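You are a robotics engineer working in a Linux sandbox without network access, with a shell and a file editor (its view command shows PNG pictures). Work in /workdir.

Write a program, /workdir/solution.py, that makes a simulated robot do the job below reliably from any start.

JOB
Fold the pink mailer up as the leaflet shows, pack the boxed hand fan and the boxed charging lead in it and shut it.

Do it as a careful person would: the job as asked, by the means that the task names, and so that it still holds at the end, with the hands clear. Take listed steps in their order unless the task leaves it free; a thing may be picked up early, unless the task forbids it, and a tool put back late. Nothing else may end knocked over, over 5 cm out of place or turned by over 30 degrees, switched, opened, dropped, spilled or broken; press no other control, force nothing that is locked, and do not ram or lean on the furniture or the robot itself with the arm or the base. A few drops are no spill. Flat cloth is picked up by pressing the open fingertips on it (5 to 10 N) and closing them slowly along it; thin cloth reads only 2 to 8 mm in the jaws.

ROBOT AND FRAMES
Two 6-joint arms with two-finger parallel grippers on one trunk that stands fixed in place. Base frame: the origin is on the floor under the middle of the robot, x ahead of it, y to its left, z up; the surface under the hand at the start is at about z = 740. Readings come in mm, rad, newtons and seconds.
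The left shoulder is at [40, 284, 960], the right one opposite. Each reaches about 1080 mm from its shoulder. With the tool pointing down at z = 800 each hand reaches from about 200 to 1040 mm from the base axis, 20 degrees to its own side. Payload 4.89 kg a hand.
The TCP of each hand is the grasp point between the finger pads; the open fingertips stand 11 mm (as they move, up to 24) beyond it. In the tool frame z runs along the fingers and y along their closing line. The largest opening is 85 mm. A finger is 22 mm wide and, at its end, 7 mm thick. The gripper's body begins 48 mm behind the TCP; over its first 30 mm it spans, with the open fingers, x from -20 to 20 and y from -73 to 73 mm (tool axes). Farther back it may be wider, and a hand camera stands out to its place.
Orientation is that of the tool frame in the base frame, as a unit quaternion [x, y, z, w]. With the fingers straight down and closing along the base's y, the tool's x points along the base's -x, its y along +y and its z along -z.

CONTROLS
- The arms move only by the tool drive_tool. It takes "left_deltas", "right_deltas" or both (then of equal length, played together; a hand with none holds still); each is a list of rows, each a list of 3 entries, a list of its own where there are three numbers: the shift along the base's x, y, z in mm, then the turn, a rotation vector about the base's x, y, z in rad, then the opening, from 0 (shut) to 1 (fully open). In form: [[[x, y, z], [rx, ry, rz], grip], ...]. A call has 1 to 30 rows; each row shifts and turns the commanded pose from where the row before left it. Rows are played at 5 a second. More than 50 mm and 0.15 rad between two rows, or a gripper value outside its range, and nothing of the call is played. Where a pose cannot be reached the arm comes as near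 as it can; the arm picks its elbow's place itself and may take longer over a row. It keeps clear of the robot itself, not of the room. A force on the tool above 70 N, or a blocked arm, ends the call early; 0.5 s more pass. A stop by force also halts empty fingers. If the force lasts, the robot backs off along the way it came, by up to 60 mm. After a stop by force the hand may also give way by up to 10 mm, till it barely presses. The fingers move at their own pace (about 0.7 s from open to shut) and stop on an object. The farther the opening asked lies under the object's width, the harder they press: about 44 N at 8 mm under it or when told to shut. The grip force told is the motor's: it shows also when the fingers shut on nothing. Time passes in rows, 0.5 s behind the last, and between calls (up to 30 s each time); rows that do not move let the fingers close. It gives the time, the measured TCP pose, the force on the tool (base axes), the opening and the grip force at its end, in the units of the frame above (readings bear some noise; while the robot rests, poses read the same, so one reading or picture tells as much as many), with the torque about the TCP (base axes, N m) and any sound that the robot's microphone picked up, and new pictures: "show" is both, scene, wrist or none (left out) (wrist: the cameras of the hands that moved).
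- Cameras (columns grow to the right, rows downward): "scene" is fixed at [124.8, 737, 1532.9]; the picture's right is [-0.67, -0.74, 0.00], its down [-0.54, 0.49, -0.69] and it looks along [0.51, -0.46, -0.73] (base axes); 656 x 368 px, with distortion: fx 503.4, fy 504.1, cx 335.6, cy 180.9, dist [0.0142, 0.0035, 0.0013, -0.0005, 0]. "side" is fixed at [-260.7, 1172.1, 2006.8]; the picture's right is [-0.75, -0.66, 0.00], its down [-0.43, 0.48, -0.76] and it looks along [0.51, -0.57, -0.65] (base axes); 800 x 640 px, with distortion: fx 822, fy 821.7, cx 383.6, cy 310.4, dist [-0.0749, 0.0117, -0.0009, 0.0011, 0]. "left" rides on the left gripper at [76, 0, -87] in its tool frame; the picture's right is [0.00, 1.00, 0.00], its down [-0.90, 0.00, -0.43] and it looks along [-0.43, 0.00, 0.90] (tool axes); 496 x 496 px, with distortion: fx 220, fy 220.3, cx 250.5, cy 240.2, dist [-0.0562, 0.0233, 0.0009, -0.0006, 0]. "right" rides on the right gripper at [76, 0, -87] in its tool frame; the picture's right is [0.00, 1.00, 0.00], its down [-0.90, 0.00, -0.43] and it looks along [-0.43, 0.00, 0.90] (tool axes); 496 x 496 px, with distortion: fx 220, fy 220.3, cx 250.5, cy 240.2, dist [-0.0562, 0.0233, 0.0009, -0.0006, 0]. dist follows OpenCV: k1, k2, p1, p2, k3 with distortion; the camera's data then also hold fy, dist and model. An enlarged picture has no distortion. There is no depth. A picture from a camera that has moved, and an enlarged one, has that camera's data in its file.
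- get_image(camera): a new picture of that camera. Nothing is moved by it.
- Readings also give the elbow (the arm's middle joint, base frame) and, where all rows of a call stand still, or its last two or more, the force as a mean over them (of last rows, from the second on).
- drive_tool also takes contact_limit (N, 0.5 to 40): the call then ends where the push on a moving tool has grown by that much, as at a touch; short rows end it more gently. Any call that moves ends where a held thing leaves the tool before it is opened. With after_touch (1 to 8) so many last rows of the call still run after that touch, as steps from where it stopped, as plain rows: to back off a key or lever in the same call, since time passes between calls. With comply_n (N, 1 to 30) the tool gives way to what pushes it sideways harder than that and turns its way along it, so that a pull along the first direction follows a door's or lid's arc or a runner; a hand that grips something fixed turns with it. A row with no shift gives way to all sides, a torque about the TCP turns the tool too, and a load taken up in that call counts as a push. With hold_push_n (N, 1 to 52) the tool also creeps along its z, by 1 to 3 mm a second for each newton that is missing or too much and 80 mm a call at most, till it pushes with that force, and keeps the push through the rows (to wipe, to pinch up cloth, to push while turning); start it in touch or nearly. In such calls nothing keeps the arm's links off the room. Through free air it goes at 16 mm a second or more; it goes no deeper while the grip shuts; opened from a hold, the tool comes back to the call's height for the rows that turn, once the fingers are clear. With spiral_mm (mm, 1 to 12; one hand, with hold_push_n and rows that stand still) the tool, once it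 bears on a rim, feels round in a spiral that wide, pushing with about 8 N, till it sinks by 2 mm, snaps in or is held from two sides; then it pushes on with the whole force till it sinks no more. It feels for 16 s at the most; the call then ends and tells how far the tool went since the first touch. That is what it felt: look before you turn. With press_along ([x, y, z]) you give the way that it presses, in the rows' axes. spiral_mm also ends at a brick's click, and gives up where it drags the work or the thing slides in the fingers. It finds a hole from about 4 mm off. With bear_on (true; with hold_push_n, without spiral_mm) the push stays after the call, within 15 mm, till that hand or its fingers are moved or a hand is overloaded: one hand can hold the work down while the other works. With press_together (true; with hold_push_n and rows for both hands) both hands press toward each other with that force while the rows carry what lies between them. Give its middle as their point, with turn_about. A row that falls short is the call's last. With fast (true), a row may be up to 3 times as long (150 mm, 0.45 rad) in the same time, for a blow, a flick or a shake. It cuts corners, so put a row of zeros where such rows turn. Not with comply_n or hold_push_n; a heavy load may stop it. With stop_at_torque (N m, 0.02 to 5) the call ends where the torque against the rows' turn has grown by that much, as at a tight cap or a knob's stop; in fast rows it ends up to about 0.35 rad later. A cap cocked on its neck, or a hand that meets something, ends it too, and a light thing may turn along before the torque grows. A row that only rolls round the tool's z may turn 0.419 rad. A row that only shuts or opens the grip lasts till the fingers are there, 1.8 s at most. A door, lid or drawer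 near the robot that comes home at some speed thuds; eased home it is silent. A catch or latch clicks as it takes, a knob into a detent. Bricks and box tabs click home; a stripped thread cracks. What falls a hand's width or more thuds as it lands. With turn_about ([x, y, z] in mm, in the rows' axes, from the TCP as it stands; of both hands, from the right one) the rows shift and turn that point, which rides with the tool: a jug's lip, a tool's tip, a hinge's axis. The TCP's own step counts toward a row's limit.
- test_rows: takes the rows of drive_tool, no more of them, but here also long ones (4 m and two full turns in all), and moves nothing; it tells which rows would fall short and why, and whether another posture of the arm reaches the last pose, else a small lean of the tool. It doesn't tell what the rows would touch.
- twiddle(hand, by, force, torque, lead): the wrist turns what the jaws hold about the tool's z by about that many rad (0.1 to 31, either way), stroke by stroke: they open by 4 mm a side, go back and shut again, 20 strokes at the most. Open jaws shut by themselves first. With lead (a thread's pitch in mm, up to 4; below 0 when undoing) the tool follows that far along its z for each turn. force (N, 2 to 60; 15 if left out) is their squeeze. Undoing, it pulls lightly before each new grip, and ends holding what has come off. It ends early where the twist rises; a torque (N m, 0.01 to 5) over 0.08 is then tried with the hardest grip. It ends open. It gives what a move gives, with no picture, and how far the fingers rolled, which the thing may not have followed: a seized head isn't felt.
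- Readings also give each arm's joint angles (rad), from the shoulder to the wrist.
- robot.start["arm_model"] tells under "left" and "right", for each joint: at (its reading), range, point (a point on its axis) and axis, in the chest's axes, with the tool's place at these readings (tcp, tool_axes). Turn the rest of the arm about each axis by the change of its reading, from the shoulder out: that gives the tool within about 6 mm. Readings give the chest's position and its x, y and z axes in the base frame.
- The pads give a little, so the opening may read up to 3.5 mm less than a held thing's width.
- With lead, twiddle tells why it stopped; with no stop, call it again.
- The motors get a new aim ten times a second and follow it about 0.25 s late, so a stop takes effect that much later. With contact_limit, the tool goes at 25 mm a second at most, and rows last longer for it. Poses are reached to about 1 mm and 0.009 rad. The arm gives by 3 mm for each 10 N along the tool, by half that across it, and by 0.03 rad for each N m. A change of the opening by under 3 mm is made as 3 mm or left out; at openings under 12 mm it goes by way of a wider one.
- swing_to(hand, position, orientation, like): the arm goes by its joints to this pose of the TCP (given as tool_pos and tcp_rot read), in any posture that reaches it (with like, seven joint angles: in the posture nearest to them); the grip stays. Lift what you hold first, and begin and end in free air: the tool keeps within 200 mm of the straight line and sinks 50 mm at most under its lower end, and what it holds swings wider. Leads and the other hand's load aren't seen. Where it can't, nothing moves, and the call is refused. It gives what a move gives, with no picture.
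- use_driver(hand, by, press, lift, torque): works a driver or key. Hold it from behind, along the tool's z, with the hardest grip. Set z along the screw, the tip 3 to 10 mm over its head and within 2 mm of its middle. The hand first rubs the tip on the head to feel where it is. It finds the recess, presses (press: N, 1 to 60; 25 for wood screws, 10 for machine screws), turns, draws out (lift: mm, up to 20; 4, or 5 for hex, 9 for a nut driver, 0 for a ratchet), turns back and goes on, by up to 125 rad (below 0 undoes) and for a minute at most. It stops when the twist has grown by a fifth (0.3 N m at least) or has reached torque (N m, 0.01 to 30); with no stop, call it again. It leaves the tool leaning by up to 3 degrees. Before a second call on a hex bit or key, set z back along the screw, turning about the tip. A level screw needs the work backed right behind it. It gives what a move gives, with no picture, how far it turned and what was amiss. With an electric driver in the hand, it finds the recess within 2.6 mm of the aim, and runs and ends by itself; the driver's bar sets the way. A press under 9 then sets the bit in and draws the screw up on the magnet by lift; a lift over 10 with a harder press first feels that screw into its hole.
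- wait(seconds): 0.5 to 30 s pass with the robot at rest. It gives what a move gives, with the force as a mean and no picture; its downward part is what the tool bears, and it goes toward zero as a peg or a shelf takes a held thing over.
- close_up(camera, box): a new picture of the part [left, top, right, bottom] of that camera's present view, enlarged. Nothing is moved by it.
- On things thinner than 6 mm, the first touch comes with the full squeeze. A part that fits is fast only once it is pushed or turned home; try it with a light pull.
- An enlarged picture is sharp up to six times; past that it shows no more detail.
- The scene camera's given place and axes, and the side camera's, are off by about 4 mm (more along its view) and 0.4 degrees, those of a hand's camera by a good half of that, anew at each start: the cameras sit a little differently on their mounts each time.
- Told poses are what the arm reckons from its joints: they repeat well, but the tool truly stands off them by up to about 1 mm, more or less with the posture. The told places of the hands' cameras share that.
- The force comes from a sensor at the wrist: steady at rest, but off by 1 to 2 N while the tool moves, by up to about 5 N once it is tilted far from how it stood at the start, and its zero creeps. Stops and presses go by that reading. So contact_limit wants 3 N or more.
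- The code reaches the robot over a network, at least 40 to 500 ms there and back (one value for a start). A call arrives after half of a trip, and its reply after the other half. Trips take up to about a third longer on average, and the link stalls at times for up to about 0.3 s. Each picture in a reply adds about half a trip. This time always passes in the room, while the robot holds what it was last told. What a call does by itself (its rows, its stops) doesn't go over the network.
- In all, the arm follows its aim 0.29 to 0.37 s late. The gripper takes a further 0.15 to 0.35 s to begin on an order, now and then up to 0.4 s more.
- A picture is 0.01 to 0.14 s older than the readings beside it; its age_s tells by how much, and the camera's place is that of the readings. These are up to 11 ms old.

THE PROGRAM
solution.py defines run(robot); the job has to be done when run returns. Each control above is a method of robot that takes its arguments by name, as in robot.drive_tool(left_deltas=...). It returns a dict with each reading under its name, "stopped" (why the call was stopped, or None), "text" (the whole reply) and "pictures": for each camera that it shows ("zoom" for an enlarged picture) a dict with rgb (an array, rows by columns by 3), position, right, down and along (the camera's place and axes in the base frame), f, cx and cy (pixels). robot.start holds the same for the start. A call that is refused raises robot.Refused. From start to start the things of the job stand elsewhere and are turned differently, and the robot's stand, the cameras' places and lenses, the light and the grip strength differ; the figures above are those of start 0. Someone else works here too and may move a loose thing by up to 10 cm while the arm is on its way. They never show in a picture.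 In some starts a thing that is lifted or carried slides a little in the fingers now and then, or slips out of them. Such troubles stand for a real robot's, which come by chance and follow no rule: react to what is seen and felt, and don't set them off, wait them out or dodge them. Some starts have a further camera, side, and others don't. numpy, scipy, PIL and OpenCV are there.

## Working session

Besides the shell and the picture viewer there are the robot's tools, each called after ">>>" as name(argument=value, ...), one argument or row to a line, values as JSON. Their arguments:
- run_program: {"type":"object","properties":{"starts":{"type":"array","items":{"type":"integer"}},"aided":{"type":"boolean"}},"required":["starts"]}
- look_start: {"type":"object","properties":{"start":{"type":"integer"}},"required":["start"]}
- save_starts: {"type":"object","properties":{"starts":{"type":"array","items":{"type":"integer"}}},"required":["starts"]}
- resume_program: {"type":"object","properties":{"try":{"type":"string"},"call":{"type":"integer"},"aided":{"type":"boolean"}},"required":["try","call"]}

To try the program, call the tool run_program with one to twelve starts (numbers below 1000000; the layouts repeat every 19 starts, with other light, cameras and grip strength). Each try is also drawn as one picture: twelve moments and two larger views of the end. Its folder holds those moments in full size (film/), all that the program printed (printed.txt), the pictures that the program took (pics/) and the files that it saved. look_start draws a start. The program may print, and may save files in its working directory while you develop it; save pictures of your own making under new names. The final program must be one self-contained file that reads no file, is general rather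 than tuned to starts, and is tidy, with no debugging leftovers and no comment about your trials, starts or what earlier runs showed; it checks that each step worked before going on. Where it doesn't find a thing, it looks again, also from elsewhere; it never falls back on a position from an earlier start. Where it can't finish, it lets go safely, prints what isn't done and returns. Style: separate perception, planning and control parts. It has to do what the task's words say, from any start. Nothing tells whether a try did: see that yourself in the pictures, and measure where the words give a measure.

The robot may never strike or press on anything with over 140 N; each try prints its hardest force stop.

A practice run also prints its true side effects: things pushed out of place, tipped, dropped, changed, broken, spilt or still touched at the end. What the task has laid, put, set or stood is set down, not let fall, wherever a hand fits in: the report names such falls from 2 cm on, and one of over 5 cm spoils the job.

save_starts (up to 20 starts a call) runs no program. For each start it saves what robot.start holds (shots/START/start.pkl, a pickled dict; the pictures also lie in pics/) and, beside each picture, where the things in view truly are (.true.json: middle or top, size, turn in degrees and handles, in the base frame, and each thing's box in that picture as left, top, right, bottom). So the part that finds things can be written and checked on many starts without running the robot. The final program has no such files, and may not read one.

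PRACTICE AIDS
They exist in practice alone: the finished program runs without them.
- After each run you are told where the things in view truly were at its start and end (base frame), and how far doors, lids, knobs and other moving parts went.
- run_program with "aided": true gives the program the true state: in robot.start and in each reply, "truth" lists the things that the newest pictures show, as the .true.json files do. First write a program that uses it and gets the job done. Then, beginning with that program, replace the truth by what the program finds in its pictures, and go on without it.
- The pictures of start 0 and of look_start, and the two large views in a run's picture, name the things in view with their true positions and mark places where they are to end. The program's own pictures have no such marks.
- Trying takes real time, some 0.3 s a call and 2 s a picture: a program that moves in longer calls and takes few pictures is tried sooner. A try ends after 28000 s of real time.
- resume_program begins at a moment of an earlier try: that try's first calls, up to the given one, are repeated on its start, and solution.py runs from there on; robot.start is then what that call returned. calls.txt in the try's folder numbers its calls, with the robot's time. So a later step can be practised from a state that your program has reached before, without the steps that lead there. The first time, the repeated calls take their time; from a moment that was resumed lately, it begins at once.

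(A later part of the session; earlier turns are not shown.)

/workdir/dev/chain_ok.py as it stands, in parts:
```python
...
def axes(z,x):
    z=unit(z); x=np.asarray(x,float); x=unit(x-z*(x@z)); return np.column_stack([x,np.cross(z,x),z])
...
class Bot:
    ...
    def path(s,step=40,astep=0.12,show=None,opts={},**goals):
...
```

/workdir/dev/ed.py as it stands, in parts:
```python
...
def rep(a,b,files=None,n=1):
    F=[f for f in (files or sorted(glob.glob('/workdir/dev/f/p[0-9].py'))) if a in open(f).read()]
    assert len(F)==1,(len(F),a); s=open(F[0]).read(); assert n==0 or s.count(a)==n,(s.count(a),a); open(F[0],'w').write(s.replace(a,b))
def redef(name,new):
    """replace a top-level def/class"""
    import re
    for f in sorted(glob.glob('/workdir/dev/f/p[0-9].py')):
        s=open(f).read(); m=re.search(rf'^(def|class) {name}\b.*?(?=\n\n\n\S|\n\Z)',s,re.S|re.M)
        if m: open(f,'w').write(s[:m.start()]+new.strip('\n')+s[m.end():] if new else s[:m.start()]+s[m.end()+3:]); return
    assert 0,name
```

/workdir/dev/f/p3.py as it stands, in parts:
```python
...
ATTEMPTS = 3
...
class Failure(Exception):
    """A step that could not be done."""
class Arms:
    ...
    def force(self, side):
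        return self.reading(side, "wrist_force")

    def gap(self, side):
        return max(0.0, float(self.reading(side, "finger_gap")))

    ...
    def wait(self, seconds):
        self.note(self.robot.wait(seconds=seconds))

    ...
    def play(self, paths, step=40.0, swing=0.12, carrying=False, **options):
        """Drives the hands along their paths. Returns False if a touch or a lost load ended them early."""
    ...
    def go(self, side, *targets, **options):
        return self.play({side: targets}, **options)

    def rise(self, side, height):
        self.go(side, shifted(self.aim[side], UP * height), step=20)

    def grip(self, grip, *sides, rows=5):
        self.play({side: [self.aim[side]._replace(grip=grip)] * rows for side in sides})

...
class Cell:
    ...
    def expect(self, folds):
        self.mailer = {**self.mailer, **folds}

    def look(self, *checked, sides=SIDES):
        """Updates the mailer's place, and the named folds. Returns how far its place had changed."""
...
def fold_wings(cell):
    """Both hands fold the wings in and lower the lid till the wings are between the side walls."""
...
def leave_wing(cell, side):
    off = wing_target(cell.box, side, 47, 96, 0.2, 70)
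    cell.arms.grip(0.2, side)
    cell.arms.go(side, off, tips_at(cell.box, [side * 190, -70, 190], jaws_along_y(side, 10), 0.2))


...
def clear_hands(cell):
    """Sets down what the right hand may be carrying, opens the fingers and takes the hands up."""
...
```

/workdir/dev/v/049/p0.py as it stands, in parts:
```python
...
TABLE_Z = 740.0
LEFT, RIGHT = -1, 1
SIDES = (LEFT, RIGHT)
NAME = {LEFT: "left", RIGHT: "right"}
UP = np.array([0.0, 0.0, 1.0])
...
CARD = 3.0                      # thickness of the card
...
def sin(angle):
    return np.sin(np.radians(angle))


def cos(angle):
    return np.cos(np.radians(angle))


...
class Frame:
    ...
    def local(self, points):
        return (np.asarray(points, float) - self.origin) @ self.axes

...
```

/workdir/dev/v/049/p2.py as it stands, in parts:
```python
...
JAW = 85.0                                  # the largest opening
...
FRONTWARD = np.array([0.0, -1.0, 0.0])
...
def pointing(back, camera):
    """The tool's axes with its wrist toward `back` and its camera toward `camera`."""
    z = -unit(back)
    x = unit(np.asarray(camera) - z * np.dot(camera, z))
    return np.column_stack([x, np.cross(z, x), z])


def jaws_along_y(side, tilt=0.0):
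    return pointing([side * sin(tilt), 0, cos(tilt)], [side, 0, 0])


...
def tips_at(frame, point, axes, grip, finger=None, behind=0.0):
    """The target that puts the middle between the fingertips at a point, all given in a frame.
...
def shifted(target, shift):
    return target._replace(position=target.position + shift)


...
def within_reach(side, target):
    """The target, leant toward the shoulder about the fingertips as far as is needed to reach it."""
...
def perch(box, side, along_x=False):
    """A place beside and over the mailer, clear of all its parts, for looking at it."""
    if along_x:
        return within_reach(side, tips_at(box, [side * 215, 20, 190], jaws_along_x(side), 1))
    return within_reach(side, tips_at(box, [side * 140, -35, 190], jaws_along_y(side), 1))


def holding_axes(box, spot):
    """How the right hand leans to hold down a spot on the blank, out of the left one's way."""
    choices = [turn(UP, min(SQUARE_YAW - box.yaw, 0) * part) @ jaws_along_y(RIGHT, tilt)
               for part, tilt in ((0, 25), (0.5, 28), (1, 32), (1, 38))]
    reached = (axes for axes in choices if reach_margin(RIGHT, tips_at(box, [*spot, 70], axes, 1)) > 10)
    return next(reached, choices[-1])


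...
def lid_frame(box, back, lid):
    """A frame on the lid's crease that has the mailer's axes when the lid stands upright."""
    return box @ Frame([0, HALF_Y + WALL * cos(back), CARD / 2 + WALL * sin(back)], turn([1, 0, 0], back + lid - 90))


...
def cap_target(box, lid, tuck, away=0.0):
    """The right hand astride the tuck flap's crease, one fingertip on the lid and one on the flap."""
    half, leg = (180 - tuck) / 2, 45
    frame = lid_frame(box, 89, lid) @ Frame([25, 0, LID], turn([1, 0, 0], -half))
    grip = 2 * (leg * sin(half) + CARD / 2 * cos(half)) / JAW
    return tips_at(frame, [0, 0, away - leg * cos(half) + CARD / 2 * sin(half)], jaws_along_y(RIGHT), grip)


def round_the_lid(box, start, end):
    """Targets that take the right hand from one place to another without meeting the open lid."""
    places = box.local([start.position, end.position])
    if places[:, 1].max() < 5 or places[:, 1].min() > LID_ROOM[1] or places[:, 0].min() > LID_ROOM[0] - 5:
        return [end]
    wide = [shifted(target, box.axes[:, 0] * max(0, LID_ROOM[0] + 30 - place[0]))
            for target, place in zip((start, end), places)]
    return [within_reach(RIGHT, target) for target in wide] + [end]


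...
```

```bash
cd /workdir/dev; tail -c +28998 f/p3.py; cat build.py; cat harness.py; cat vl.py; cat ed.py; cat lg.sh sm.sh
```

```text
def put_in(cell, carton, grasp, descent):
    """Lowers the held carton into the mailer through (Y, Z, tilt). Returns whether it got to the floor."""
    def over_floor(x, y, z, tilt=0.0):
        return holding(grasp, cell.box @ Frame([x, y, z], turn([1, 0, 0], -tilt)))

    entry = over_floor(np.clip(cell.box.local(grasp.seat.origin)[0], 0, 280), -15, CARRY_HEIGHT)
    if not carry(cell, carton, *round_the_lid(cell.box, cell.arms.aim[RIGHT], entry)):
        return False
    cell.look(sides=(LEFT,))
    way = [over_floor(0, *point) for point in descent]
    return (carry(cell, carton, over_floor(0, -8, CARRY_HEIGHT), way[0])
            and carry(cell, carton, *way[1:], step=5, contact_limit=5)
            and cell.arms.aim[RIGHT].position[2] - way[-1].position[2] < 18)


def put_aside(cell, carton, grasp):
    """Sets the held carton down flat beside the mailer, to be taken afresh."""
    others = {shape: state for shape, state in cell.goods.items() if shape is not carton}
    seat = spare_seat(cell.box, carton, cell.room.edge, cell.room.clearance(others))
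    high, low, down = (holding(grasp, seat @ Frame(UP * z)) for z in (CARRY_HEIGHT, 40, -5))
    lifted = shifted(cell.arms.aim[RIGHT], UP * (high.position - cell.arms.aim[RIGHT].position))
    if carry(cell, carton, lifted, *round_the_lid(cell.box, lifted, high), low):
        carry(cell, carton, down, step=5, contact_limit=5)


def release(cell, grasp):
    """Opens the right hand just enough, and takes it up."""
    arms = cell.arms
    arms.grip(min(1, max(arms.aim[RIGHT].grip, max(arms.gap(RIGHT), grasp.width) / JAW + 0.12)), RIGHT, rows=6)
    near = shifted(arms.aim[RIGHT], -25 * arms.aim[RIGHT].axes[:, 2])
    arms.go(RIGHT, within_reach(RIGHT, near), upright_over(near, 80))


def pack(cell, carton, height, descent):
    """Puts a carton into the mailer. One that slips, even into the mailer, is taken again and set down."""
    set_down = False
    for _ in range(4 * ATTEMPTS):
        cell.look(sides=(LEFT,))
        state = inspect_carton(cell, carton)
        others = {shape: where for shape, where in cell.goods.items() if shape is not carton}
        stowed = is_stowed(cell.box, carton, state)
        if stowed and set_down:
            return
        grasp = plan_grasp(carton, state, height, {MAILER: cell.mailer, **others})
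        if grasp is None:
            if stowed:
                return
            make_room_to_pack(cell)
            continue
        held = pick_up(cell, carton, grasp)
        set_down = held and abs(grasp.lean) < 20 and put_in(cell, carton, grasp, descent)
        if held and not set_down:
            put_aside(cell, carton, grasp)
        release(cell, grasp)
    raise Failure(f"the {carton.name} could not be put into the mailer")


def make_room_to_pack(cell):
    travel(cell, overview(RIGHT, LOOKOUTS[0]))
    slide(cell, PACKING_SITE, (-HALF_X + RIM / 2, -15), jaws_along_x(LEFT), RIM + CARD)
    cell.arms.go(LEFT, perch(cell.box, LEFT, along_x=True))


def find_goods(cell):
    for carton in (LEAD, FAN):
        sight_carton(cell, carton)
    make_room_to_pack(cell)


def pack_lead(cell):
    """Sets the lead down in the middle of the mailer and pushes it toward the back wall."""
    def push(y, z):
        return tips_at(cell.box, [np.clip((low[0] + high[0]) / 2, -25, 25), y, z], jaws_along_x(RIGHT), 0.6)

    pack(cell, LEAD, 4, [(0, 88, 0), (0, 0, 0)])
    for _ in range(ATTEMPTS + 1):
        low, high = extent(cell.box, LEAD, cell.goods[LEAD])
        if low[1] > 7:
            return
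        start = np.clip(low[1] - 19, -51, -15)
        cell.arms.go(RIGHT, push(-15, 130), push(start, 90))
        if cell.arms.go(RIGHT, push(start, 8), contact_limit=6):
            cell.arms.go(RIGHT, push(1, 8), step=10)
        cell.arms.go(RIGHT, push(-12, 25), push(-15, 100))
        cell.look(sides=(LEFT,))
        inspect_carton(cell, LEAD)
    raise Failure("the boxed charging lead leaves no room for the fan")


def pack_fan(cell):
    """Sets the fan down in front of the lead, tilted so that the fingers clear the front wall."""
    pack(cell, FAN, 20, [(-5, 85, 0), (-16, 34, 12), (-20, 26, 12), (-20, 5, 12)])


# ---- Shutting ----------------------------------------------------------------------------------


def bend_tuck_flap(cell):
    """Bends the tuck flap far over while the left hand holds the mailer by its side wall."""
    arms = cell.arms

    def on_wall(height, grip):
        return tips_at(cell.box, [-HALF_X + RIM / 2, -15, height], jaws_along_x(LEFT), grip)

    for _ in range(ATTEMPTS):
        cell.approach(RIGHT, lambda box: perch(box, RIGHT), "lid")
        box, lid, tuck = cell.box, cell.mailer["lid"], cell.mailer["tuck"]
        above = tips_at(box, [90, -20, 295], jaws_along_y(RIGHT, 30), 0.7)
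        arms.play({LEFT: [on_wall(110, 0.5), on_wall(100, 0.5)],
                   RIGHT: [above, tuck_target(box, lid, tuck, 0.7, 60)]})
        astride = {LEFT: [on_wall(48, 0.5)], RIGHT: [tuck_target(box, lid, tuck, 0)._replace(grip=0.7)]}
        held = (arms.play(astride, contact_limit=BUMP)
                and pinch(cell, RIM + CARD, LEFT) and pinch(cell, CARD, RIGHT))
        if held:
            arms.go(RIGHT, *[tuck_target(box, -5 - angle / 5.5, angle, 0) for angle in range(15, 116, 10)])
            arms.wait(5)
            arms.go(RIGHT, *[tuck_target(box, -8 - (angle - 65) / 3, angle, 0) for angle in range(105, 60, -10)])
            held = arms.gap(RIGHT) > 1
        arms.grip(0.45, LEFT, RIGHT)
        arms.play({LEFT: [on_wall(110, 0.5), perch(box, LEFT, along_x=True)],
                   RIGHT: [shifted(arms.aim[RIGHT], -60 * arms.aim[RIGHT].axes[:, 2]),
                           tips_at(box, [180, -50, 250], jaws_along_y(RIGHT, 25), 0.6)]})
        if held:
            cell.expect({"lid": -8, "tuck": 65})
            return
    raise Failure("the tuck flap could not be gripped")


def fold_wings(cell):
    """Both hands fold the wings in and lower the lid till the wings are between the side walls."""
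    arms = cell.arms

    def both(*stages):
        arms.play({side: [wing_target(cell.box, side, *stage) for stage in stages] for side in SIDES})

    for _ in range(ATTEMPTS):
        arms.play({side: [tips_at(cell.box, [side * 175, -20, 228], jaws_along_y(side, 10), 0.6)] for side in SIDES})
        cell.look("lid", "left wing", "right wing")
        lid, wings = cell.mailer["lid"], {side: cell.mailer[f"{NAME[side]} wing"] for side in SIDES}
        arms.play({side: [wing_target(cell.box, side, lid, wings[side], 0.6, 75)] for side in SIDES})
        astride = {side: [wing_target(cell.box, side, lid, wings[side], 0)._replace(grip=0.6)]
                   for side in SIDES}
        if arms.play(astride, contact_limit=BUMP) and pinch(cell, CARD, LEFT, RIGHT):
            both(*[(min(lid, 10), wing, 0) for wing in np.linspace(min(wings.values()), 96, 9)])
            both(*[(angle, 96, 0) for angle in np.linspace(min(lid, 10), 47, 9)])
            if min(map(arms.gap, SIDES)) > 1:
                return
        arms.grip(0.4, LEFT, RIGHT)
        arms.play({side: [shifted(arms.aim[side], -70 * arms.aim[side].axes[:, 2])] for side in SIDES})
    raise Failure("the wings could not be folded in")


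def leave_wing(cell, side):
    off = wing_target(cell.box, side, 47, 96, 0.2, 70)
    cell.arms.grip(0.2, side)
    cell.arms.go(side, off, tips_at(cell.box, [side * 190, -70, 190], jaws_along_y(side, 10), 0.2))


def shut_lid(cell):
    """Folds the wings in, steers the tuck flap behind the front wall and presses the lid home."""
    arms = cell.arms

    def press(lid, tilt):
        axes = pointing([0, -sin(tilt), cos(tilt)], [1, 0, 0])
        point = cell.box.local(lid_frame(cell.box, 89, lid).point([25, CARD / 2, 86]))
        return tips_at(cell.box, point, axes, 1, -FRONTWARD)

    for _ in range(ATTEMPTS):
        fold_wings(cell)
        box = cell.box
        leave_wing(cell, RIGHT)
        arms.go(RIGHT, tips_at(box, [150, -40, 215], jaws_along_y(RIGHT), 0.9), cap_target(box, 47, 60, 50),
                cap_target(box, 47, 60))
        leave_wing(cell, LEFT)
        stages = [[cap_target(box, *folds) for folds in ((47, 70), (47, 80), (48, 90), (49, 100), (50, 110))],
                  [cap_target(box, 55, 110), cap_target(box, 60, 110)], [cap_target(box, 66, 108)],
                  [press(66, 20), press(66, 20), press(72, 15)], [press(80, 10)], [press(86, 5)], [press(93, 5)]]
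        for stage in stages:
            arms.go(RIGHT, *[target for target in stage for _ in range(2)])
            if arms.force(RIGHT)[2] > 18:
                break
        else:
            arms.wait(8)
        arms.rise(RIGHT, 100)
        arms.play({side: [perch(box, side)] for side in SIDES})
        flaps = ("lid", "tuck", "left wing", "right wing")
        cell.expect(dict.fromkeys(flaps, 90))
        arms.wait(2)
        cell.look(*flaps)
        if cell.mailer["lid"] > 85 and all(cell.mailer[name] > 75 for name in flaps):
            return
    raise Failure("the lid doesn't stay shut")


def clear_hands(cell):
    """Sets down what the right hand may be carrying, opens the fingers and takes the hands up."""
    arms = cell.arms
    if arms.aim[RIGHT].grip == 0 and arms.gap(RIGHT) > 15:
        down = shifted(arms.aim[RIGHT], UP * (TABLE_Z + 20 - arms.aim[RIGHT].position[2]))
        arms.go(RIGHT, down, step=5, contact_limit=5, carrying=True)
    for side in SIDES:
        arms.grip(min(1, max(arms.aim[side].grip, arms.gap(side) / JAW + 0.2)), side)
        back = shifted(arms.aim[side], -70 * arms.aim[side].axes[:, 2])
        arms.go(side, within_reach(side, back), within_reach(side, shifted(back, UP * 40)))


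STEPS = (
    ("find the mailer", survey),
    ("fold the front wall up", fold_front_wall),
    ("make room to fold", lambda cell: slide(cell, FOLDING_SITE, (-40, -HALF_Y), jaws_along_y(LEFT), CARD)),
    ("fold the back wall up", fold_back_wall),
    ("fold the ears in", fold_all_ears),
    ("roll the side walls over", fold_side_walls),
    ("find the goods", find_goods),
    ("pack the boxed charging lead", pack_lead),
    ("pack the boxed hand fan", pack_fan),
    ("bend the tuck flap", bend_tuck_flap),
    ("shut the lid", shut_lid),
)


def run(robot):
    cell = Cell(robot)
    for index, (_, step) in enumerate(STEPS):
        try:
            step(cell)
        except (Failure, robot.Refused) as error:
            print(f"Stopped: {error}. Not done: {'; '.join(name for name, _ in STEPS[index:])}.")
            break
    else:
        print("The mailer is folded, packed and shut.")
    try:
        clear_hands(cell)
    except (Failure, robot.Refused) as error:
        print(f"The hands could not be taken clear: {error}.")
"""build.py [steps-expr [RUN CALL]] ; build.py final"""
import sys,glob,pickle,base64
src=''.join(open(f'/workdir/dev/f/p{i}.py').read() for i in range(4)); a=sys.argv[1:]
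if a!=['final']:
    st=None
    if len(a)>1:
        S=pickle.load(open(glob.glob(f'/workdir/runs/{a[1]}*/rec.pkl')[0],'rb'))['states']; d=[s for s in S if s['n']==int(a[2])][0]; print('state',d['name'],d['n']); st=base64.b64encode(pickle.dumps(d,4)).decode()
    src+=f'_END={src.count(chr(10))+1}; _STEPS={(a[0] if a else "STEPS")!r}; _STATE={st!r}\n'+open('/workdir/dev/harness.py').read()
compile(src,'s','exec'); open('/workdir/solution.py','w').write(src)


# ======== DEV HARNESS ========
import sys, pickle, base64, time as _time, traceback
np.set_printoptions(precision=1, suppress=True, linewidth=200)
_LOG=open('log.txt','w')
def log(*a): print(*a,file=_LOG); _LOG.flush()
_N={'front wall':'front','back wall':'back','lid':'lid','tuck flap':'tuck'}
for _s in ('left','right'): _N.update({f'{_s} front ear':f'{_s} front ear',f'{_s} back ear':f'{_s} back ear',f'{_s} lid wing':f'{_s} wing',f'{_s} outer wall':f'{_s} wall',f'{_s} wall top':f'{_s} rim',f'{_s} inner wall':f'{_s} inner'})
def _ab(k): return {'front':'F','back':'B','lid':'L','tuck':'T'}.get(k) or k[0]+{'wing':'G'}.get(k.split()[1],k.split()[1][0].upper())
def _callers():
    f=sys._getframe(1); out=[]
    while f:
        if f.f_globals is globals() and f.f_lineno<_END and f.f_code.co_name not in ('go','play','send','rise','grip','wait','bear_down','<lambda>','<listcomp>','views','both'): out.append(f'{f.f_code.co_name}:{f.f_lineno}')
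        f=f.f_back
    return out
class Spy:
    def __init__(s,robot,n):
        s.r=robot; s.start=robot.start; s.Refused=robot.Refused; s.n=n; s.m={}; s.items={}; s.told={}; s.cell=None; s.shots=[]; s.all=[]; s.fresh=set()
        s.note(s.start)
    def note(s,o):
        for t in o.get('truth') or []:
            n=t['name']
            if n=='pink mailer': s.m.update(x=t['centre'][0],y=t['centre'][1],yaw=t['yaw'],z=t['centre'][2],tilt=t['tilt'])
            elif n[12:] in _N: s.m[_N[n[12:]]]=t['now']; s.fresh.add(_N[n[12:]])
            elif n.startswith(('boxed','mailer leaf')): s.items[n]=t
    def changes(s):
        out=[]
        for k,v in s.m.items():
            if abs(v-s.told.get(k,0))>=1.5: s.told[k]=v; out.append(f'{_ab(k) if k in _N.values() else k}={v:.0f}')
        for k,t in s.items.items():
            v=np.array([*t['centre'],t['yaw'],t['tilt']])
            if np.abs(v-s.told.get(k,0)).max()>2: s.told[k]=v; out.append(f'{k.split()[-1]}{v.astype(int)}')
        return ' '.join(out)
    def __getattr__(s,name):
        def call(**k):
            o=getattr(s.r,name)(**k); s.n+=1; s.note(o)
            if name=='get_image': s.shots.append((s.n,k['camera'])); s.all.append(s.shots[-1]); return o
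            c=_callers(); ch=s.changes()
            ex={a:b for a,b in o.items() if not a.startswith(('left_','right_','chest','left joints','right joints','stopped in')) and a not in('stops so far','text','time','truth','pictures') and b is not None}
            if name=='wait' and k['seconds']<1 and not ch and not ex: return o
            st=s.m if 'x' in s.m else s.cell and s.cell.mailer
            box=Frame.of({a:st[a] for a in PLACE}) if st else TABLE; H=[]
            for h in ('left','right'):
                if h+'_deltas' in k:
                    R=Rotation.from_quat(o[h+'_tcp_rot']).as_matrix(); g=o[h+'_finger_gap']
                    H.append(f"{h[0].upper()}{box.local(o[h+'_tool_pos']+R[:,2]*tip_length(min(1,max(0,g/85)))).round().astype(int)}{(o[h+'_wrist_force']@box.axes).round().astype(int)}g{g:.1f}")
            log(f"#{s.n} {o['time']:.0f}",c[0] if c else '',*H,ch,*(['!!',str(ex)[:150]] if ex and not (c and 'contact_limit' in k and 'pry' in c[0]) else []))
            return o
        return call
_REC=dict(looks=[],states=[],sights=[])
def _save(): pickle.dump(_REC,open('rec.pkl','wb'))
def _snapshot(cell,name):
    room=cell.room and (cell.room.edge,np.packbits(cell.room.blocked>0).tobytes())
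    _REC['states'].append(dict(n=cell.robot.n,name=name,mailer=cell.mailer and {k:float(v) for k,v in cell.mailer.items()},goods={k.name:{a:float(b) for a,b in v.items()} for k,v in cell.goods.items()},room=room and (float(room[0]),room[1]),
        mounts={k:v.tolist() for k,v in cell.mounts.items()},busy=set(cell.busy),gains={k:v.tolist() for k,v in cell.gains.items()},aim={k:(v[0].tolist(),v[1].tolist(),float(v[2])) for k,v in cell.arms.aim.items()},m=dict(cell.robot.m))); _save()
def _restore(cell,d):
    cell.mailer=d['mailer']; cell.goods={s:d['goods'][s.name] for s in (FAN,LEAD) if s.name in d['goods']}; cell.busy=d['busy']; cell.gains={k:np.array(v) for k,v in d['gains'].items()}
    cell.room=Room.__new__(Room); cell.room.edge=d['room'][0]; cell.room.blocked=np.unpackbits(np.frombuffer(d['room'][1],np.uint8)).reshape(Room.SIZE)
    cell.mounts={k:np.array(v) for k,v in d['mounts'].items()}; cell.arms.aim={k:Target(np.array(v[0]),np.array(v[1]),v[2]) for k,v in d['aim'].items()}
    cell.robot.m={**d['m'],**cell.robot.m}
def _traced(f,name):
    def g(cell,*a,**k):
        log(f'== {name}',*[x for x in a if isinstance(x,int)],f'after #{cell.robot.n}'); _snapshot(cell,name); return f(cell,*a,**k)
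    return g
for _f in ('fold_ears','square_walls','fold_side_wall','roll_side_flap','fold_wings','pick_up','tuck_in'):
    if _f in globals(): globals()[_f]=_traced(globals()[_f],_f)
STEPS=tuple((n,_traced(f,n)) for n,f in STEPS)
_refine=refine; _fits=[]
def refine(*a,**k):
    f=_refine(*a,**k); _fits.append(f); return f
_look=Cell.look
def _look2(s,*checked,**k):
    spy=s.robot; spy.shots.clear(); _fits.clear(); spy.fresh.clear(); before=dict(s.mailer); t=_time.process_time()
    try: return _look(s,*checked,**k)
    finally:
        f=_fits[-1]; m=spy.m
        _REC['looks'].append(dict(shots=list(spy.shots),by=_callers()[:2],before=before,after=dict(f.state),checked=checked,truth=dict(m),fresh=set(spy.fresh),mounts={a:b.copy() for a,b in s.mounts.items()})); _save()
        log(f'  look#{spy.n}',_callers()[0],f'x{len(_fits)} n{f.matched} s{f.share:.2f}',np.array([f.state[a]-(m.get(a) or before[a]) for a in PLACE]),*[f"{_ab(a)}={f.state[a]:.0f}"+(f"/{m[a]:.0f}"+'?'*(a not in spy.fresh) if a in m else '') for a in checked],f'{_time.process_time()-t:.1f}s')
Cell.look=_look2
def _sighted(f):
  def g(cell,shape,*a,**k):
    spy=cell.robot; first=len(spy.all); before=cell.goods.get(shape); t0=_time.process_time()
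    try: return f(cell,shape,*a,**k)
    finally:
        st=cell.goods.get(shape); t=spy.items.get(shape.name); _REC['sights'].append(dict(shots=spy.all[first:],by=f.__name__,before=before,shape=shape.name,after=st,truth=t,mailer=dict(cell.mailer),mounts={a:b.copy() for a,b in cell.mounts.items()})); _save()
        F=[x for x in _fits if x.state is st]
        if st: log(f'  sight#{spy.n}',shape.name.split()[-1],f.__name__[0]+str(len(spy.all)-first),cell.box.local(Frame.of(st).origin),np.array([(st['yaw']-cell.mailer['yaw']+90)%180-90,st['pitch'],st['roll']]),t and Frame.of(st).origin-t['centre'],*[f'n{x.matched} s{x.share:.2f}' for x in F],f'{_time.process_time()-t0:.1f}s')
  return g
sight_carton=_sighted(sight_carton); inspect_carton=_sighted(inspect_carton)
_DROPS=[]; _carry=carry
def carry(cell,carton,*targets,**k):
    if _DROPS and _DROPS[0][0] is carton and len(targets)==2 and 'put_in' in _callers()[0] and not k and abs(cell.box.local(targets[0].position)[0])<40 and cell.arms.gap(RIGHT)>14:
        _,x,y=_DROPS.pop(0); log('== test drop',x,y,f'after #{cell.robot.n}')
        if _carry(cell,carton,shifted(targets[0],cell.box.axes@[x,y,0])): cell.arms.grip(1,RIGHT); cell.arms.rise(RIGHT,60); cell.arms.grip(0,RIGHT)
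        return False
    return _carry(cell,carton,*targets,**k)
def drops(*d): return (('drops',lambda cell:_DROPS.extend(d)),)
_run=run; _Cell=Cell
def run(robot):
    global Cell, STEPS
    state=_STATE and pickle.loads(base64.b64decode(_STATE)); spy=Spy(robot,state['n'] if state else 0)
    def make(r):
        spy.cell=_Cell(r)
        if state: _restore(spy.cell,state)
        return spy.cell
    Cell=make; STEPS=eval(_STEPS); _run(spy)
_lock=lock_side_wall; _HALF=[]
def lock_side_wall(cell,side):
    if not _HALF: return _lock(cell,side)
    if _HALF.pop(0): _lock(cell,side); return False
    arms,box=cell.arms,cell.box
    arms.go(side,*[outside_wall(box,side,*s) for s in ((42,.5),(34,.42),(24,.42),(16,.42),(16,.32),(16,.22)) for _ in range(3)]); arms.go(side,astride_wall(box,side,20,0.25)); return False
def half(*a): return (('half',lambda cell:_HALF.extend(a)),)
_FOOL=[]; _approach=Cell.approach
def _approach2(s,*a):
    _approach(s,*a); by=sys._getframe(1).f_code.co_name+' '+sys._getframe(2).f_code.co_name
    if _FOOL and _FOOL[0][0] in by:
        _,dx,dy=_FOOL.pop(0); log('== test fool',dx,dy,f'after #{s.robot.n}'); s.expect({'x':s.mailer['x']+dx,'y':s.mailer['y']+dy})
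        s.arms.go(a[0],shifted(s.arms.aim[a[0]],[dx,dy,0]))
Cell.approach=_approach2
def fool(*a): return (('fool',lambda cell:_FOOL.extend(a)),)
"""vl.py RUN CALL.. : overlay of looks / sights"""
import pickle,glob,sys,json
from PIL import Image
exec(''.join(open(f'/workdir/dev/f/p{i}.py').read() for i in range(4)))
np.set_printoptions(precision=1,suppress=True,linewidth=200)
def pic(d,n,c):
    G=[int(l.split()[0]) for l in open(d+'/calls.txt') if 'get_image' in l]; F=sorted(glob.glob(d+'/pics/*.png'),key=lambda f:int(f.split('/')[-1].split('_')[0]))
    f=F[G.index(n)-len(G)]; assert c in f.split('/')[-1],(f,n,c)
    p=json.load(open(f[:-3]+'json')); p['rgb']=np.array(Image.open(f).convert('RGB')); return p
def gains(d,c):
    g=pickle.load(open(d+'/rec.pkl','rb'))['states'][-1].get('gains')
    return np.array(g[-1 if c=='left' else 1]) if g else white_balance(pic(d,3 if c=='left' else 4,c))
def load(d,L): return [View(pic(d,n,c),L['mounts'][-1 if c=='left' else 1].copy(),gains(d,c)).tell_cartons(L.get('mailer') or L['after']) for n,c in L['shots']]
def cls(v):
    o=np.full(v.rgb.shape,170,np.uint8)
    for m,c in ((v.colour[FAN],(255,255,255)),(v.dark,(0,0,0)),(v.green,(0,120,0)),(v.pink,(255,120,200)),(v.blue,(0,60,255)),(v.orange,(255,140,0))): o[m]=c
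    return o
def draw(v,shape,state,classes=False):
    im=cls(v) if classes else np.uint8(v.rgb.clip(0,255)).copy()
    if state is None: return im
    fr=shape.frames(state); P=v.project(placed(fr,outline(shape,fr,v.camera().origin,4))); n=unit(P[:,1]-P[:,0]); e=find_edges(shape,v,P[:,0],n,3)
    for p,x in zip(P[:,0],e):
        if np.isfinite(p[0]) and np.abs(p).max()<2000: cv2.circle(im,tuple(int(a) for a in p.round()),1,(0,0,255) if abs(x)<1.5 else (255,255,0),-1)
    return im
def sheet(ims,nx=4,path='/workdir/pics/a.png',size=None):
    nx=min(nx,len(ims))
    if size: ims=[cv2.resize(i,(size,size),interpolation=cv2.INTER_AREA) for i in ims]
    while len(ims)%nx: ims.append(0*ims[0])
    Image.fromarray(np.vstack([np.hstack(ims[i:i+nx]) for i in range(0,len(ims),nx)])).save(path)
if __name__=='__main__':
    d=sorted(glob.glob(f'/workdir/runs/{sys.argv[1]}*'))[-1]; R=pickle.load(open(d+'/rec.pkl','rb')); ims=[]
    for a in sys.argv[2:]:
        L=[l for l in R['looks']+R['sights'] if any(n==int(a.strip('c')) for n,_ in l['shots'])][0]; shape={FAN.name:FAN,LEAD.name:LEAD}.get(L.get('shape'),MAILER)
        L=dict(L,shots=[s for s in L['shots'] if 0<=int(a.strip('c'))-s[0]<2])
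        ims+=[draw(v,shape,L['after'],'c' in a) for v in load(d,L)]
    sheet(ims,size=400 if len(ims)>2 else None)
import glob
def rep(a,b,files=None,n=1):
    F=[f for f in (files or sorted(glob.glob('/workdir/dev/f/p[0-9].py'))) if a in open(f).read()]
    assert len(F)==1,(len(F),a); s=open(F[0]).read(); assert n==0 or s.count(a)==n,(s.count(a),a); open(F[0],'w').write(s.replace(a,b))
def redef(name,new):
    """replace a top-level def/class"""
    import re
    for f in sorted(glob.glob('/workdir/dev/f/p[0-9].py')):
        s=open(f).read(); m=re.search(rf'^(def|class) {name}\b.*?(?=\n\n\n\S|\n\Z)',s,re.S|re.M)
        if m: open(f,'w').write(s[:m.start()]+new.strip('\n')+s[m.end():] if new else s[:m.start()]+s[m.end()+3:]); return
    assert 0,name
# lg.sh RUNGLOB [from [to]]
f=$(ls -d /workdir/runs/$1* | tail -1)/log.txt
awk -v a=${2:-0} -v b=${3:-9999} '/^#/{n=substr($1,2)+0} n>=a&&n<=b' $f | sed -E 's/ +/ /g; s/\[ /[/g' | cut -c1-${W:-220}
# short summary of runs: sm.sh RUNPREFIX
for d in /workdir/runs/$1*; do echo "--- $(basename $d): $(head -c 300 $d/printed.txt)"; python3 - $d <<'P'
import sys,re
out=[]
for l in open(sys.argv[1]+'/log.txt'):
    if l.startswith('=='): out.append('|'+''.join(w[0] for w in re.split('[ _]',l[3:].split(' after')[0]))+l.split()[-1])
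    m=re.search(r'look#(\d+) \S+ x(\d+) n(\d+) s([\d.]+) \[(.*?)\](.*) [\d.]+s',l)
    if m:
        e=max(abs(float(x)) for x in m[5].split()); odd=int(m[2])>1 or float(m[4])<0.65 or e>2.2
        if odd: out.append(f'(#{m[1]} x{m[2]} n{m[3]} s{m[4]} e{e})')
        if m[6].strip(): out.append(m[6].strip().replace('=','').replace(' ',','))
    m=re.search(r'sight#(\d+) (\w+) (\w+) (.*)',l)
    if m and m[3] not in('s1','i2'): out.append(f'(#{m[1]} {m[2]} x{m[3]})')
    if '!!' in l and 'click' not in l and 'as much as' not in l and not ('held thing' in l and not re.search('carry|pick|pack|slide|tuck_f|wings',l)): out.append('!!'+l.split()[0]+l.split()[2]+l.split('!!')[1][13:90])
print(' '.join(out))
P
done
```

```bash
cd /workdir/dev; python3 vl.py 050_start121 423; W=200 bash lg.sh 050_start121 395 440 | tail -60
```

```text
#395 773 bend_tuck_flap:1554 L[-216 19 190][0 0 0]g85.2 R[180 -52 250][0 2 -1]g50.9 
== shut the lid after #395
== fold_wings after #395
#396 777 fold_wings:1571 L[-176 -20 227][-1 0 0]g51.1 R[174 -23 228][0 0 0]g50.9 
 look#399 fold_wings:1572 x1 n300 s0.77 [-0.1 0.2 0.2] L=-9/-8? lG=1/0 rG=1/0 0.4s
#400 781 fold_wings:1574 L[-180 94 226][0 1 0]g51.1 R[178 92 228][0 1 -1]g50.9 
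#401 785 fold_wings:1577 L[-149 83 163][0 1 0]g51.1 R[147 82 163][1 1 0]g50.9 
#402 788 pinch:1051 L[-147 82 160][0 0 0]g2.9 R[147 82 160][1 2 0]g2.9 L=-10
#403 792 fold_wings:1578 L[-92 33 169][-1 0 0]g3.1 R[91 32 169][0 -1 -1]g3.1 lG=96 rG=96
#404 796 fold_wings:1579 L[-91 -32 100][-3 -1 1]g2.9 R[91 -32 100][-2 2 -3]g3.1 x=651
#405 799 leave_wing:1589 R[91 -31 100][0 0 -3]g17.3 rG=89
#406 804 leave_wing:1590 R[190 -69 191][0 0 -1]g16.8 x=649 L=45 fan[627 89 761 -90 0]
#407 806 shut_lid:1606 R[24 -33 145][0 1 0]g79.7 rI=91
#408 808 leave_wing:1589 L[-92 -31 100][-4 -1 0]g17.3 lG=90
#409 813 leave_wing:1590 L[-191 -70 190][0 0 0]g16.8 
#410 817 shut_lid:1613 R[24 -23 127][0 0 2]g55.2 T=110
#411 819 shut_lid:1613 R[24 -30 111][-2 0 2]g55.2 L=56
#412 820 shut_lid:1613 R[24 -34 101][0 -1 2]g55.7 L=62
#413 822 shut_lid:1613 R[24 -56 97][2 1 3]g85.2 L=67 T=104
#414 824 shut_lid:1613 R[24 -60 89][0 1 3]g85.2 L=76 T=101
#415 825 shut_lid:1613 R[24 -62 84][1 0 3]g85.2 L=82 T=97
#416 827 shut_lid:1613 R[24 -62 72][1 -1 3]g85.7 L=90 T=90
#417 835 shut_lid:1617 
#418 838 shut_lid:1618 R[24 -63 171][1 0 -1]g85.2 
#419 840 shut_lid:1619 L[-141 -35 189][0 0 0]g85.2 R[139 -37 190][0 0 0]g85.2 
#420 843 shut_lid:1622 
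 look#423 shut_lid:1623 x1 n280 s0.80 [-0.8 -0.7 0. ] L=83/90? T=90/89? lG=90/89 rG=90/89 0.4s
== fold_wings after #423
#424 848 fold_wings:1571 L[-176 -21 228][0 0 0]g51.1 R[173 -23 229][0 1 -1]g51.1 
 look#427 fold_wings:1572 x1 n252 s0.78 [-0.3 -1. -0.1] L=83/90? lG=90/89 rG=90/89 0.4s
#428 854 fold_wings:1574 L[-117 -63 87][-3 0 0]g51.1 R[113 -69 82][-2 2 -4]g51.1 !! {'left hand out of reach, approached as far as the arm can': 'row 13 (row 13: joint 4 at its end (1 is at the should
#429 856 clear_hands:1636 L[-119 -66 88][-3 0 0]g67.9 
#430 857 clear_hands:1638 L[-118 -68 88][-3 0 -1]g67.9 !! {'left hand out of reach, approached as far as the arm can': 'row 1 (row 1: joint 4 at its end (1 is at the shoulder); short by 33.0 mm and 0.
```

View /workdir/pics/a.png

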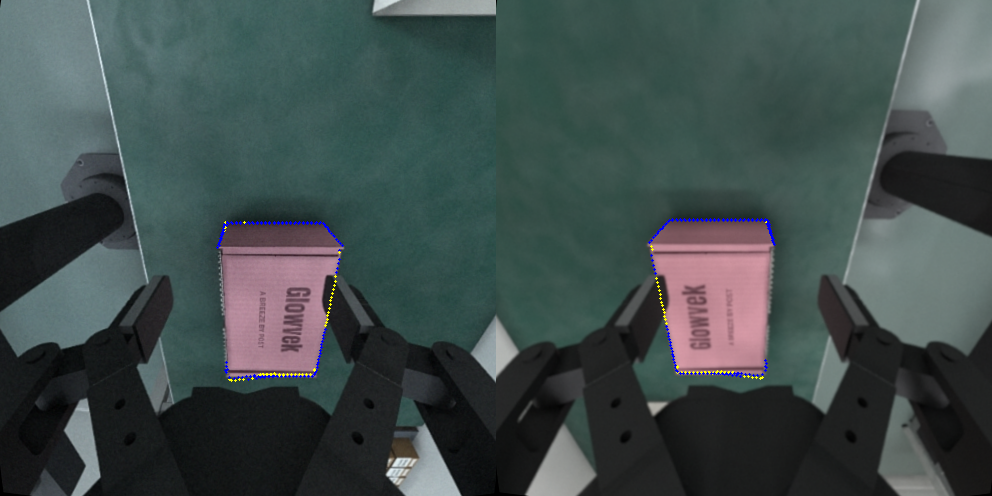

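```bash
cd /workdir/dev; cat > /tmp/e.py <<'E'
import sys; sys.path.insert(0,'/workdir/dev')
from ed import *
rep('''def round_the_lid(box, start, end):''','''def press_target(box, lid, tilt):
    """One fingertip of the right hand on the lid, and the other one out in front of the tuck flap."""
    point = box.local(lid_frame(box, 89, lid).point([25, CARD / 2, 86]))
    return tips_at(box, point, pointing([0, -sin(tilt), cos(tilt)], [1, 0, 0]), 1, -FRONTWARD)


def round_the_lid(box, start, end):''')
redef('shut_lid','''
def push_lid(cell, *stages):
    """Takes the right hand through the stages' targets. Returns False as soon as the lid resists."""
    for stage in stages:
        cell.arms.go(RIGHT, *[target for target in stage for _ in range(2)])
        if cell.arms.force(RIGHT)[2] > 18:
            return False
    return True


def steer_tuck_flap(cell):
    """The right hand takes the lid over from the wings and starts the tuck flap behind the front wall."""
    box = cell.box
    leave_wing(cell, RIGHT)
    cell.arms.go(RIGHT, tips_at(box, [150, -40, 215], jaws_along_y(RIGHT), 0.9),
                 cap_target(box, 47, 60, 50), cap_target(box, 47, 60))
    leave_wing(cell, LEFT)
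    stages = ([(47, 70), (47, 80), (48, 90), (49, 100), (50, 110)], [(55, 110), (60, 110)], [(66, 108)])
    return push_lid(cell, *[[cap_target(box, *folds) for folds in stage] for stage in stages],
                    [press_target(box, *stage) for stage in ((66, 20), (66, 20), (72, 15))])


def press_lid(cell):
    if push_lid(cell, *[[press_target(cell.box, *stage)] for stage in ((80, 10), (86, 5), (93, 5))]):
        cell.arms.wait(8)


def shut_lid(cell):
    """Folds the wings in, steers the tuck flap in and presses the lid home, then looks across it."""
    arms, flaps = cell.arms, ("tuck", "left wing", "right wing")
    for _ in range(ATTEMPTS):
        if cell.mailer["lid"] > 55:
            arms.go(RIGHT, shifted(press_target(cell.box, 80, 10), UP * 80))
            press_lid(cell)
        else:
            fold_wings(cell)
            if steer_tuck_flap(cell):
                press_lid(cell)
        arms.rise(RIGHT, 100)
        arms.play({side: [perch(cell.box, side), low_perch(cell.box, side)] for side in SIDES})
        cell.expect(dict.fromkeys(("lid", *flaps), 90))
        cell.look("lid", *flaps)
        tucked = all(cell.mailer[name] > 75 for name in flaps)
        if tucked and cell.mailer["lid"] > 85:
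            return
        if not tucked and cell.mailer["lid"] > 55:
            break
        arms.go(RIGHT, perch(cell.box, RIGHT))
    raise Failure("the lid doesn't stay shut with its flaps inside")
''')
rep('''def holding_axes(box, spot):''','''def low_perch(box, side):
    """A place beside the shut mailer from which a lid that stands proud is seen against the table."""
    return within_reach(side, tips_at(box, [side * 180, 30, 115], jaws_along_y(side, 30), 1))


def holding_axes(box, spot):''')
redef('clear_hands','''
def clear_hand(cell, side):
    """Sets down what a hand may be carrying, opens its fingers and takes it up."""
    arms = cell.arms
    if arms.aim[side].grip == 0 and arms.gap(side) > 15:
        down = shifted(arms.aim[side], UP * (TABLE_Z + 20 - arms.aim[side].position[2]))
        arms.go(side, down, step=5, contact_limit=5, carrying=True)
    arms.grip(min(1, max(arms.aim[side].grip, arms.gap(side) / JAW + 0.2)), side)
    back = shifted(arms.aim[side], -70 * arms.aim[side].axes[:, 2])
    arms.go(side, within_reach(side, back), within_reach(side, shifted(back, UP * 40)))
''')
rep('''    try:
        clear_hands(cell)
    except (Failure, robot.Refused) as error:
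        print(f"The hands could not be taken clear: {error}.")
''','''    for side in SIDES:
        try:
            clear_hand(cell, side)
        except (Failure, robot.Refused) as error:
            print(f"The {NAME[side]} hand could not be taken clear: {error}.")
''')
E
python3 /tmp/e.py
cat >> harness.py <<'E'
_SHORT=[]; _press=press_lid
def press_lid(cell):
    if not _SHORT: return _press(cell)
    a=_SHORT.pop(0); push_lid(cell,[press_target(cell.box,80,10)],[press_target(cell.box,a,5)]); cell.arms.wait(8)
def short(*a): return (('short',lambda cell:_SHORT.extend(a)),)
E
python3 build.py "short(80,85)+STEPS[10:]" 050_start121 395; ls /workdir/runs | tail -5
```

```text
state shut the lid 395
049_start130
049_start131
049_start132
050_start121
050_start122
```

>>> resume_program(
  try="050_start121",
  call=395,
  aided=true,
)

```text
start 121: the program ran to its end; ended at 901 s after 52 calls; force stops 0; side effects: none; picture: runs/051_start121/film.png
truly, at the start (base frame, mm): pink mailer middle [697.0, 121.0, 741.0], turned -81.0 degrees; boxed hand fan middle [688.0, -216.0, 758.0], turned -26.0 degrees; pink mailer inside top [701.0, 121.0, 743.0], turned -81.0 degrees; boxed charging lead middle [835.0, -182.0, 749.0], turned -83.0 degrees; pink mailer left front ear middle [574.0, 238.0, 741.0], turned to -0.0 degrees (shut 90.0, open 0.0); pink mailer left outer wall middle [674.0, 265.0, 741.0], turned to -0.0 degrees (shut 90.0, open 0.0); pink mailer left wall top middle [667.0, 305.0, 741.0], turned to 0.0 degrees (shut 90.0, open 0.0); pink mailer left inner wall middle [661.0, 345.0, 741.0], turned to 0.0 degrees (shut 90.0, open 0.0); pink mailer front wall middle [595.0, 104.0, 741.0], turned to 0.0 degrees (shut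 90.0, open 0.0); electric cross screwdriver middle [613.0, -521.0, 899.0], turned 0.0 degrees; cross screwdriver middle [698.0, -521.0, 841.0], turned 0.0 degrees; pink mailer left back ear middle [777.0, 271.0, 741.0], turned to 0.0 degrees (shut 90.0, open 0.0); way bar (green end pushed in: it drives in; red: o middle [613.0, -526.0, 848.0], slid to 5.0 (shut -5.0, open 5.0); pink mailer right inner wall middle [733.0, -103.0, 741.0], turned to 0.0 degrees (shut 90.0, open 0.0); pink mailer right wall top middle [727.0, -64.0, 741.0], turned to 0.0 degrees (shut 90.0, open 0.0); pink mailer back wall middle [800.0, 137.0, 741.0], turned to -0.0 degrees (shut 90.0, open 0.0)
truly, at the end (base frame, mm): pink mailer middle [649.0, 89.0, 741.0], turned -88.0 degrees; boxed hand fan middle [625.0, 88.0, 761.0], turned -89.0 degrees; pink mailer inside top [653.0, 89.0, 743.0], turned -88.0 degrees; boxed charging lead middle [682.0, 90.0, 752.0], turned -89.0 degrees; pink mailer left wall top middle [646.0, 194.0, 817.0], turned to 89.9 degrees (shut 90.0, open 0.0); pink mailer right wall top middle [652.0, -16.0, 817.0], turned to 88.3 degrees (shut 90.0, open 0.0); pink mailer left lid wing middle [647.0, 186.0, 787.0], turned to 89.2 degrees (shut 90.0, open 0.0); pink mailer left outer wall middle [646.0, 197.0, 779.0], turned to 89.6 degrees (shut 90.0, open 0.0); pink mailer right lid wing middle [652.0, -8.0, 787.0], turned to 89.2 degrees (shut 90.0, open 0.0); pink mailer right outer wall middle [652.0, -20.0, 779.0], turned to 89.6 degrees (shut 90.0, open 0.0); pink mailer left back ear middle [682.0, 195.0, 777.0], turned to 89.6 degrees (shut 90.0, open 0.0); pink mailer right back ear middle [687.0, -15.0, 777.0], turned to 89.6 degrees (shut 90.0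, open 0.0); pink mailer left inner wall middle [646.0, 190.0, 780.0], turned to 89.6 degrees (shut 90.0, open 0.0); pink mailer right inner wall middle [652.0, -12.0, 780.0], turned to 91.2 degrees (shut 90.0, open 0.0); pink mailer left front ear middle [609.0, 193.0, 778.0], turned to 89.6 degrees (shut 90.0, open 0.0); pink mailer right front ear middle [615.0, -17.0, 778.0], turned to 89.6 degrees (shut 90.0, open 0.0)
truly, parts that move: pink mailer left front ear turns from 90 (shut) to 0 (open) degrees: -0 at the start, -30.3 to 153.2 on the way, 89.6 at the end; pink mailer left outer wall turns from 90 (shut) to 0 (open) degrees: -0 at the start, -1.6 to 90.3 on the way, 89.6 at the end; pink mailer left wall top turns from 90 (shut) to 0 (open) degrees: 0 at the start, -0.8 to 99.4 on the way, 89.9 at the end; pink mailer left inner wall turns from 90 (shut) to 0 (open) degrees: 0 at the start, 0 to 109 on the way, 89.6 at the end; pink mailer front wall turns from 90 (shut) to 0 (open) degrees: 0 at the start, 0 to 147.8 on the way, 89.3 at the end; pink mailer left back ear turns from 90 (shut) to 0 (open) degrees: 0 at the start, -36.7 to 151.5 on the way, 89.6 at the end; way bar (green end pushed in: it drives in; red: o slides from -5 (shut) to 5 (open) mm: 5 at the start, 5 to 5 on the way, 5 at the end; pink mailer right inner wall turns from 90 (shut) to 0 (open) degrees: 0 at the start, 0 to 109.8 on the way, 91.2 at the end
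The mailer is folded, packed and shut.
```

```bash
cd /workdir/dev; W=150 bash lg.sh 051_start121 410 460; python3 vl.py 051_start121 $(grep 'look#.*shut_lid' ../runs/051_start121/log.txt | sed -E 's/.*look#([0-9]+).*/\1/' | sed -n '1p;$p')
```

```text
#410 817 push_lid:1607 R[24 -23 127][0 -2 1]g54.7 L=47 T=109 !! {'stopped': 'stopped in row 10 (right hand): the held thing left the tool; the command
#411 819 push_lid:1607 R[25 -22 127][0 -1 2]g55.2 T=111
#412 821 push_lid:1607 R[25 -29 111][0 -1 2]g55.7 L=56
#413 822 push_lid:1607 R[25 -33 101][0 -1 2]g55.9 L=62
#414 825 push_lid:1607 R[24 -54 97][-1 3 2]g85.2 L=67 T=105
#415 826 push_lid:1607 R[24 -59 88][1 0 3]g85.2 L=76 T=100
#416 828 push_lid:1607 R[24 -59 91][-1 0 1]g85.2 
#417 836 shut_lid:1640 
#418 838 shut_lid:1641 R[24 -60 190][0 0 -1]g85.2 
#419 841 shut_lid:1642 L[-181 32 115][-1 1 0]g84.7 R[180 28 115][1 1 -2]g85.2 
 look#422 shut_lid:1644 x1 n357 s0.75 [-0.4 0. -0.5] L=76/77? T=92/100? lG=91/89 rG=91/89 0.6s
#423 846 shut_lid:1650 R[139 -37 190][0 0 -1]g85.2 
#424 848 shut_lid:1635 R[24 -59 167][0 0 -1]g85.2 
#425 850 push_lid:1607 R[24 -58 87][0 0 1]g85.2 
#426 851 push_lid:1607 R[24 -60 85][0 2 2]g85.2 L=81 T=98
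#427 860 shut_lid:1636 
#428 862 shut_lid:1641 R[24 -60 183][0 0 -1]g85.2 
#429 865 shut_lid:1642 L[-181 33 115][-1 1 0]g84.7 R[181 28 115][0 1 -1]g85.2 
 look#432 shut_lid:1644 x1 n366 s0.74 [-0.3 -0.5 -0.5] L=80/81? T=92/97? lG=90/89 rG=91/89 0.5s
#433 870 shut_lid:1650 R[140 -36 190][1 0 -1]g85.2 
#434 871 shut_lid:1635 R[24 -58 167][0 0 -1]g85.2 
#435 873 push_lid:1607 R[25 -59 87][0 0 0]g85.2 
#436 874 push_lid:1607 R[25 -59 83][-1 1 3]g85.2 
#437 876 push_lid:1607 R[25 -60 72][0 0 3]g85.2 L=90 T=90
#438 885 press_lid:1627 
#439 887 shut_lid:1641 R[25 -61 171][0 0 -1]g85.2 
#440 890 shut_lid:1642 L[-180 33 115][-1 1 0]g84.7 R[181 28 116][1 1 -1]g85.2 
 look#443 shut_lid:1644 x1 n421 s0.66 [-0.4 0.3 -0.5] L=88/90? T=92/90? lG=91/89 rG=90/89 0.8s
#444 895 clear_hand:1660 L[-181 33 114][-1 1 0]g84.7 
#445 897 clear_hand:1662 L[-215 33 215][-1 1 0]g84.7 
#446 899 clear_hand:1660 R[181 28 116][0 1 -1]g85.2 
#447 900 clear_hand:1662 R[216 28 216][0 1 -1]g85.2 
```

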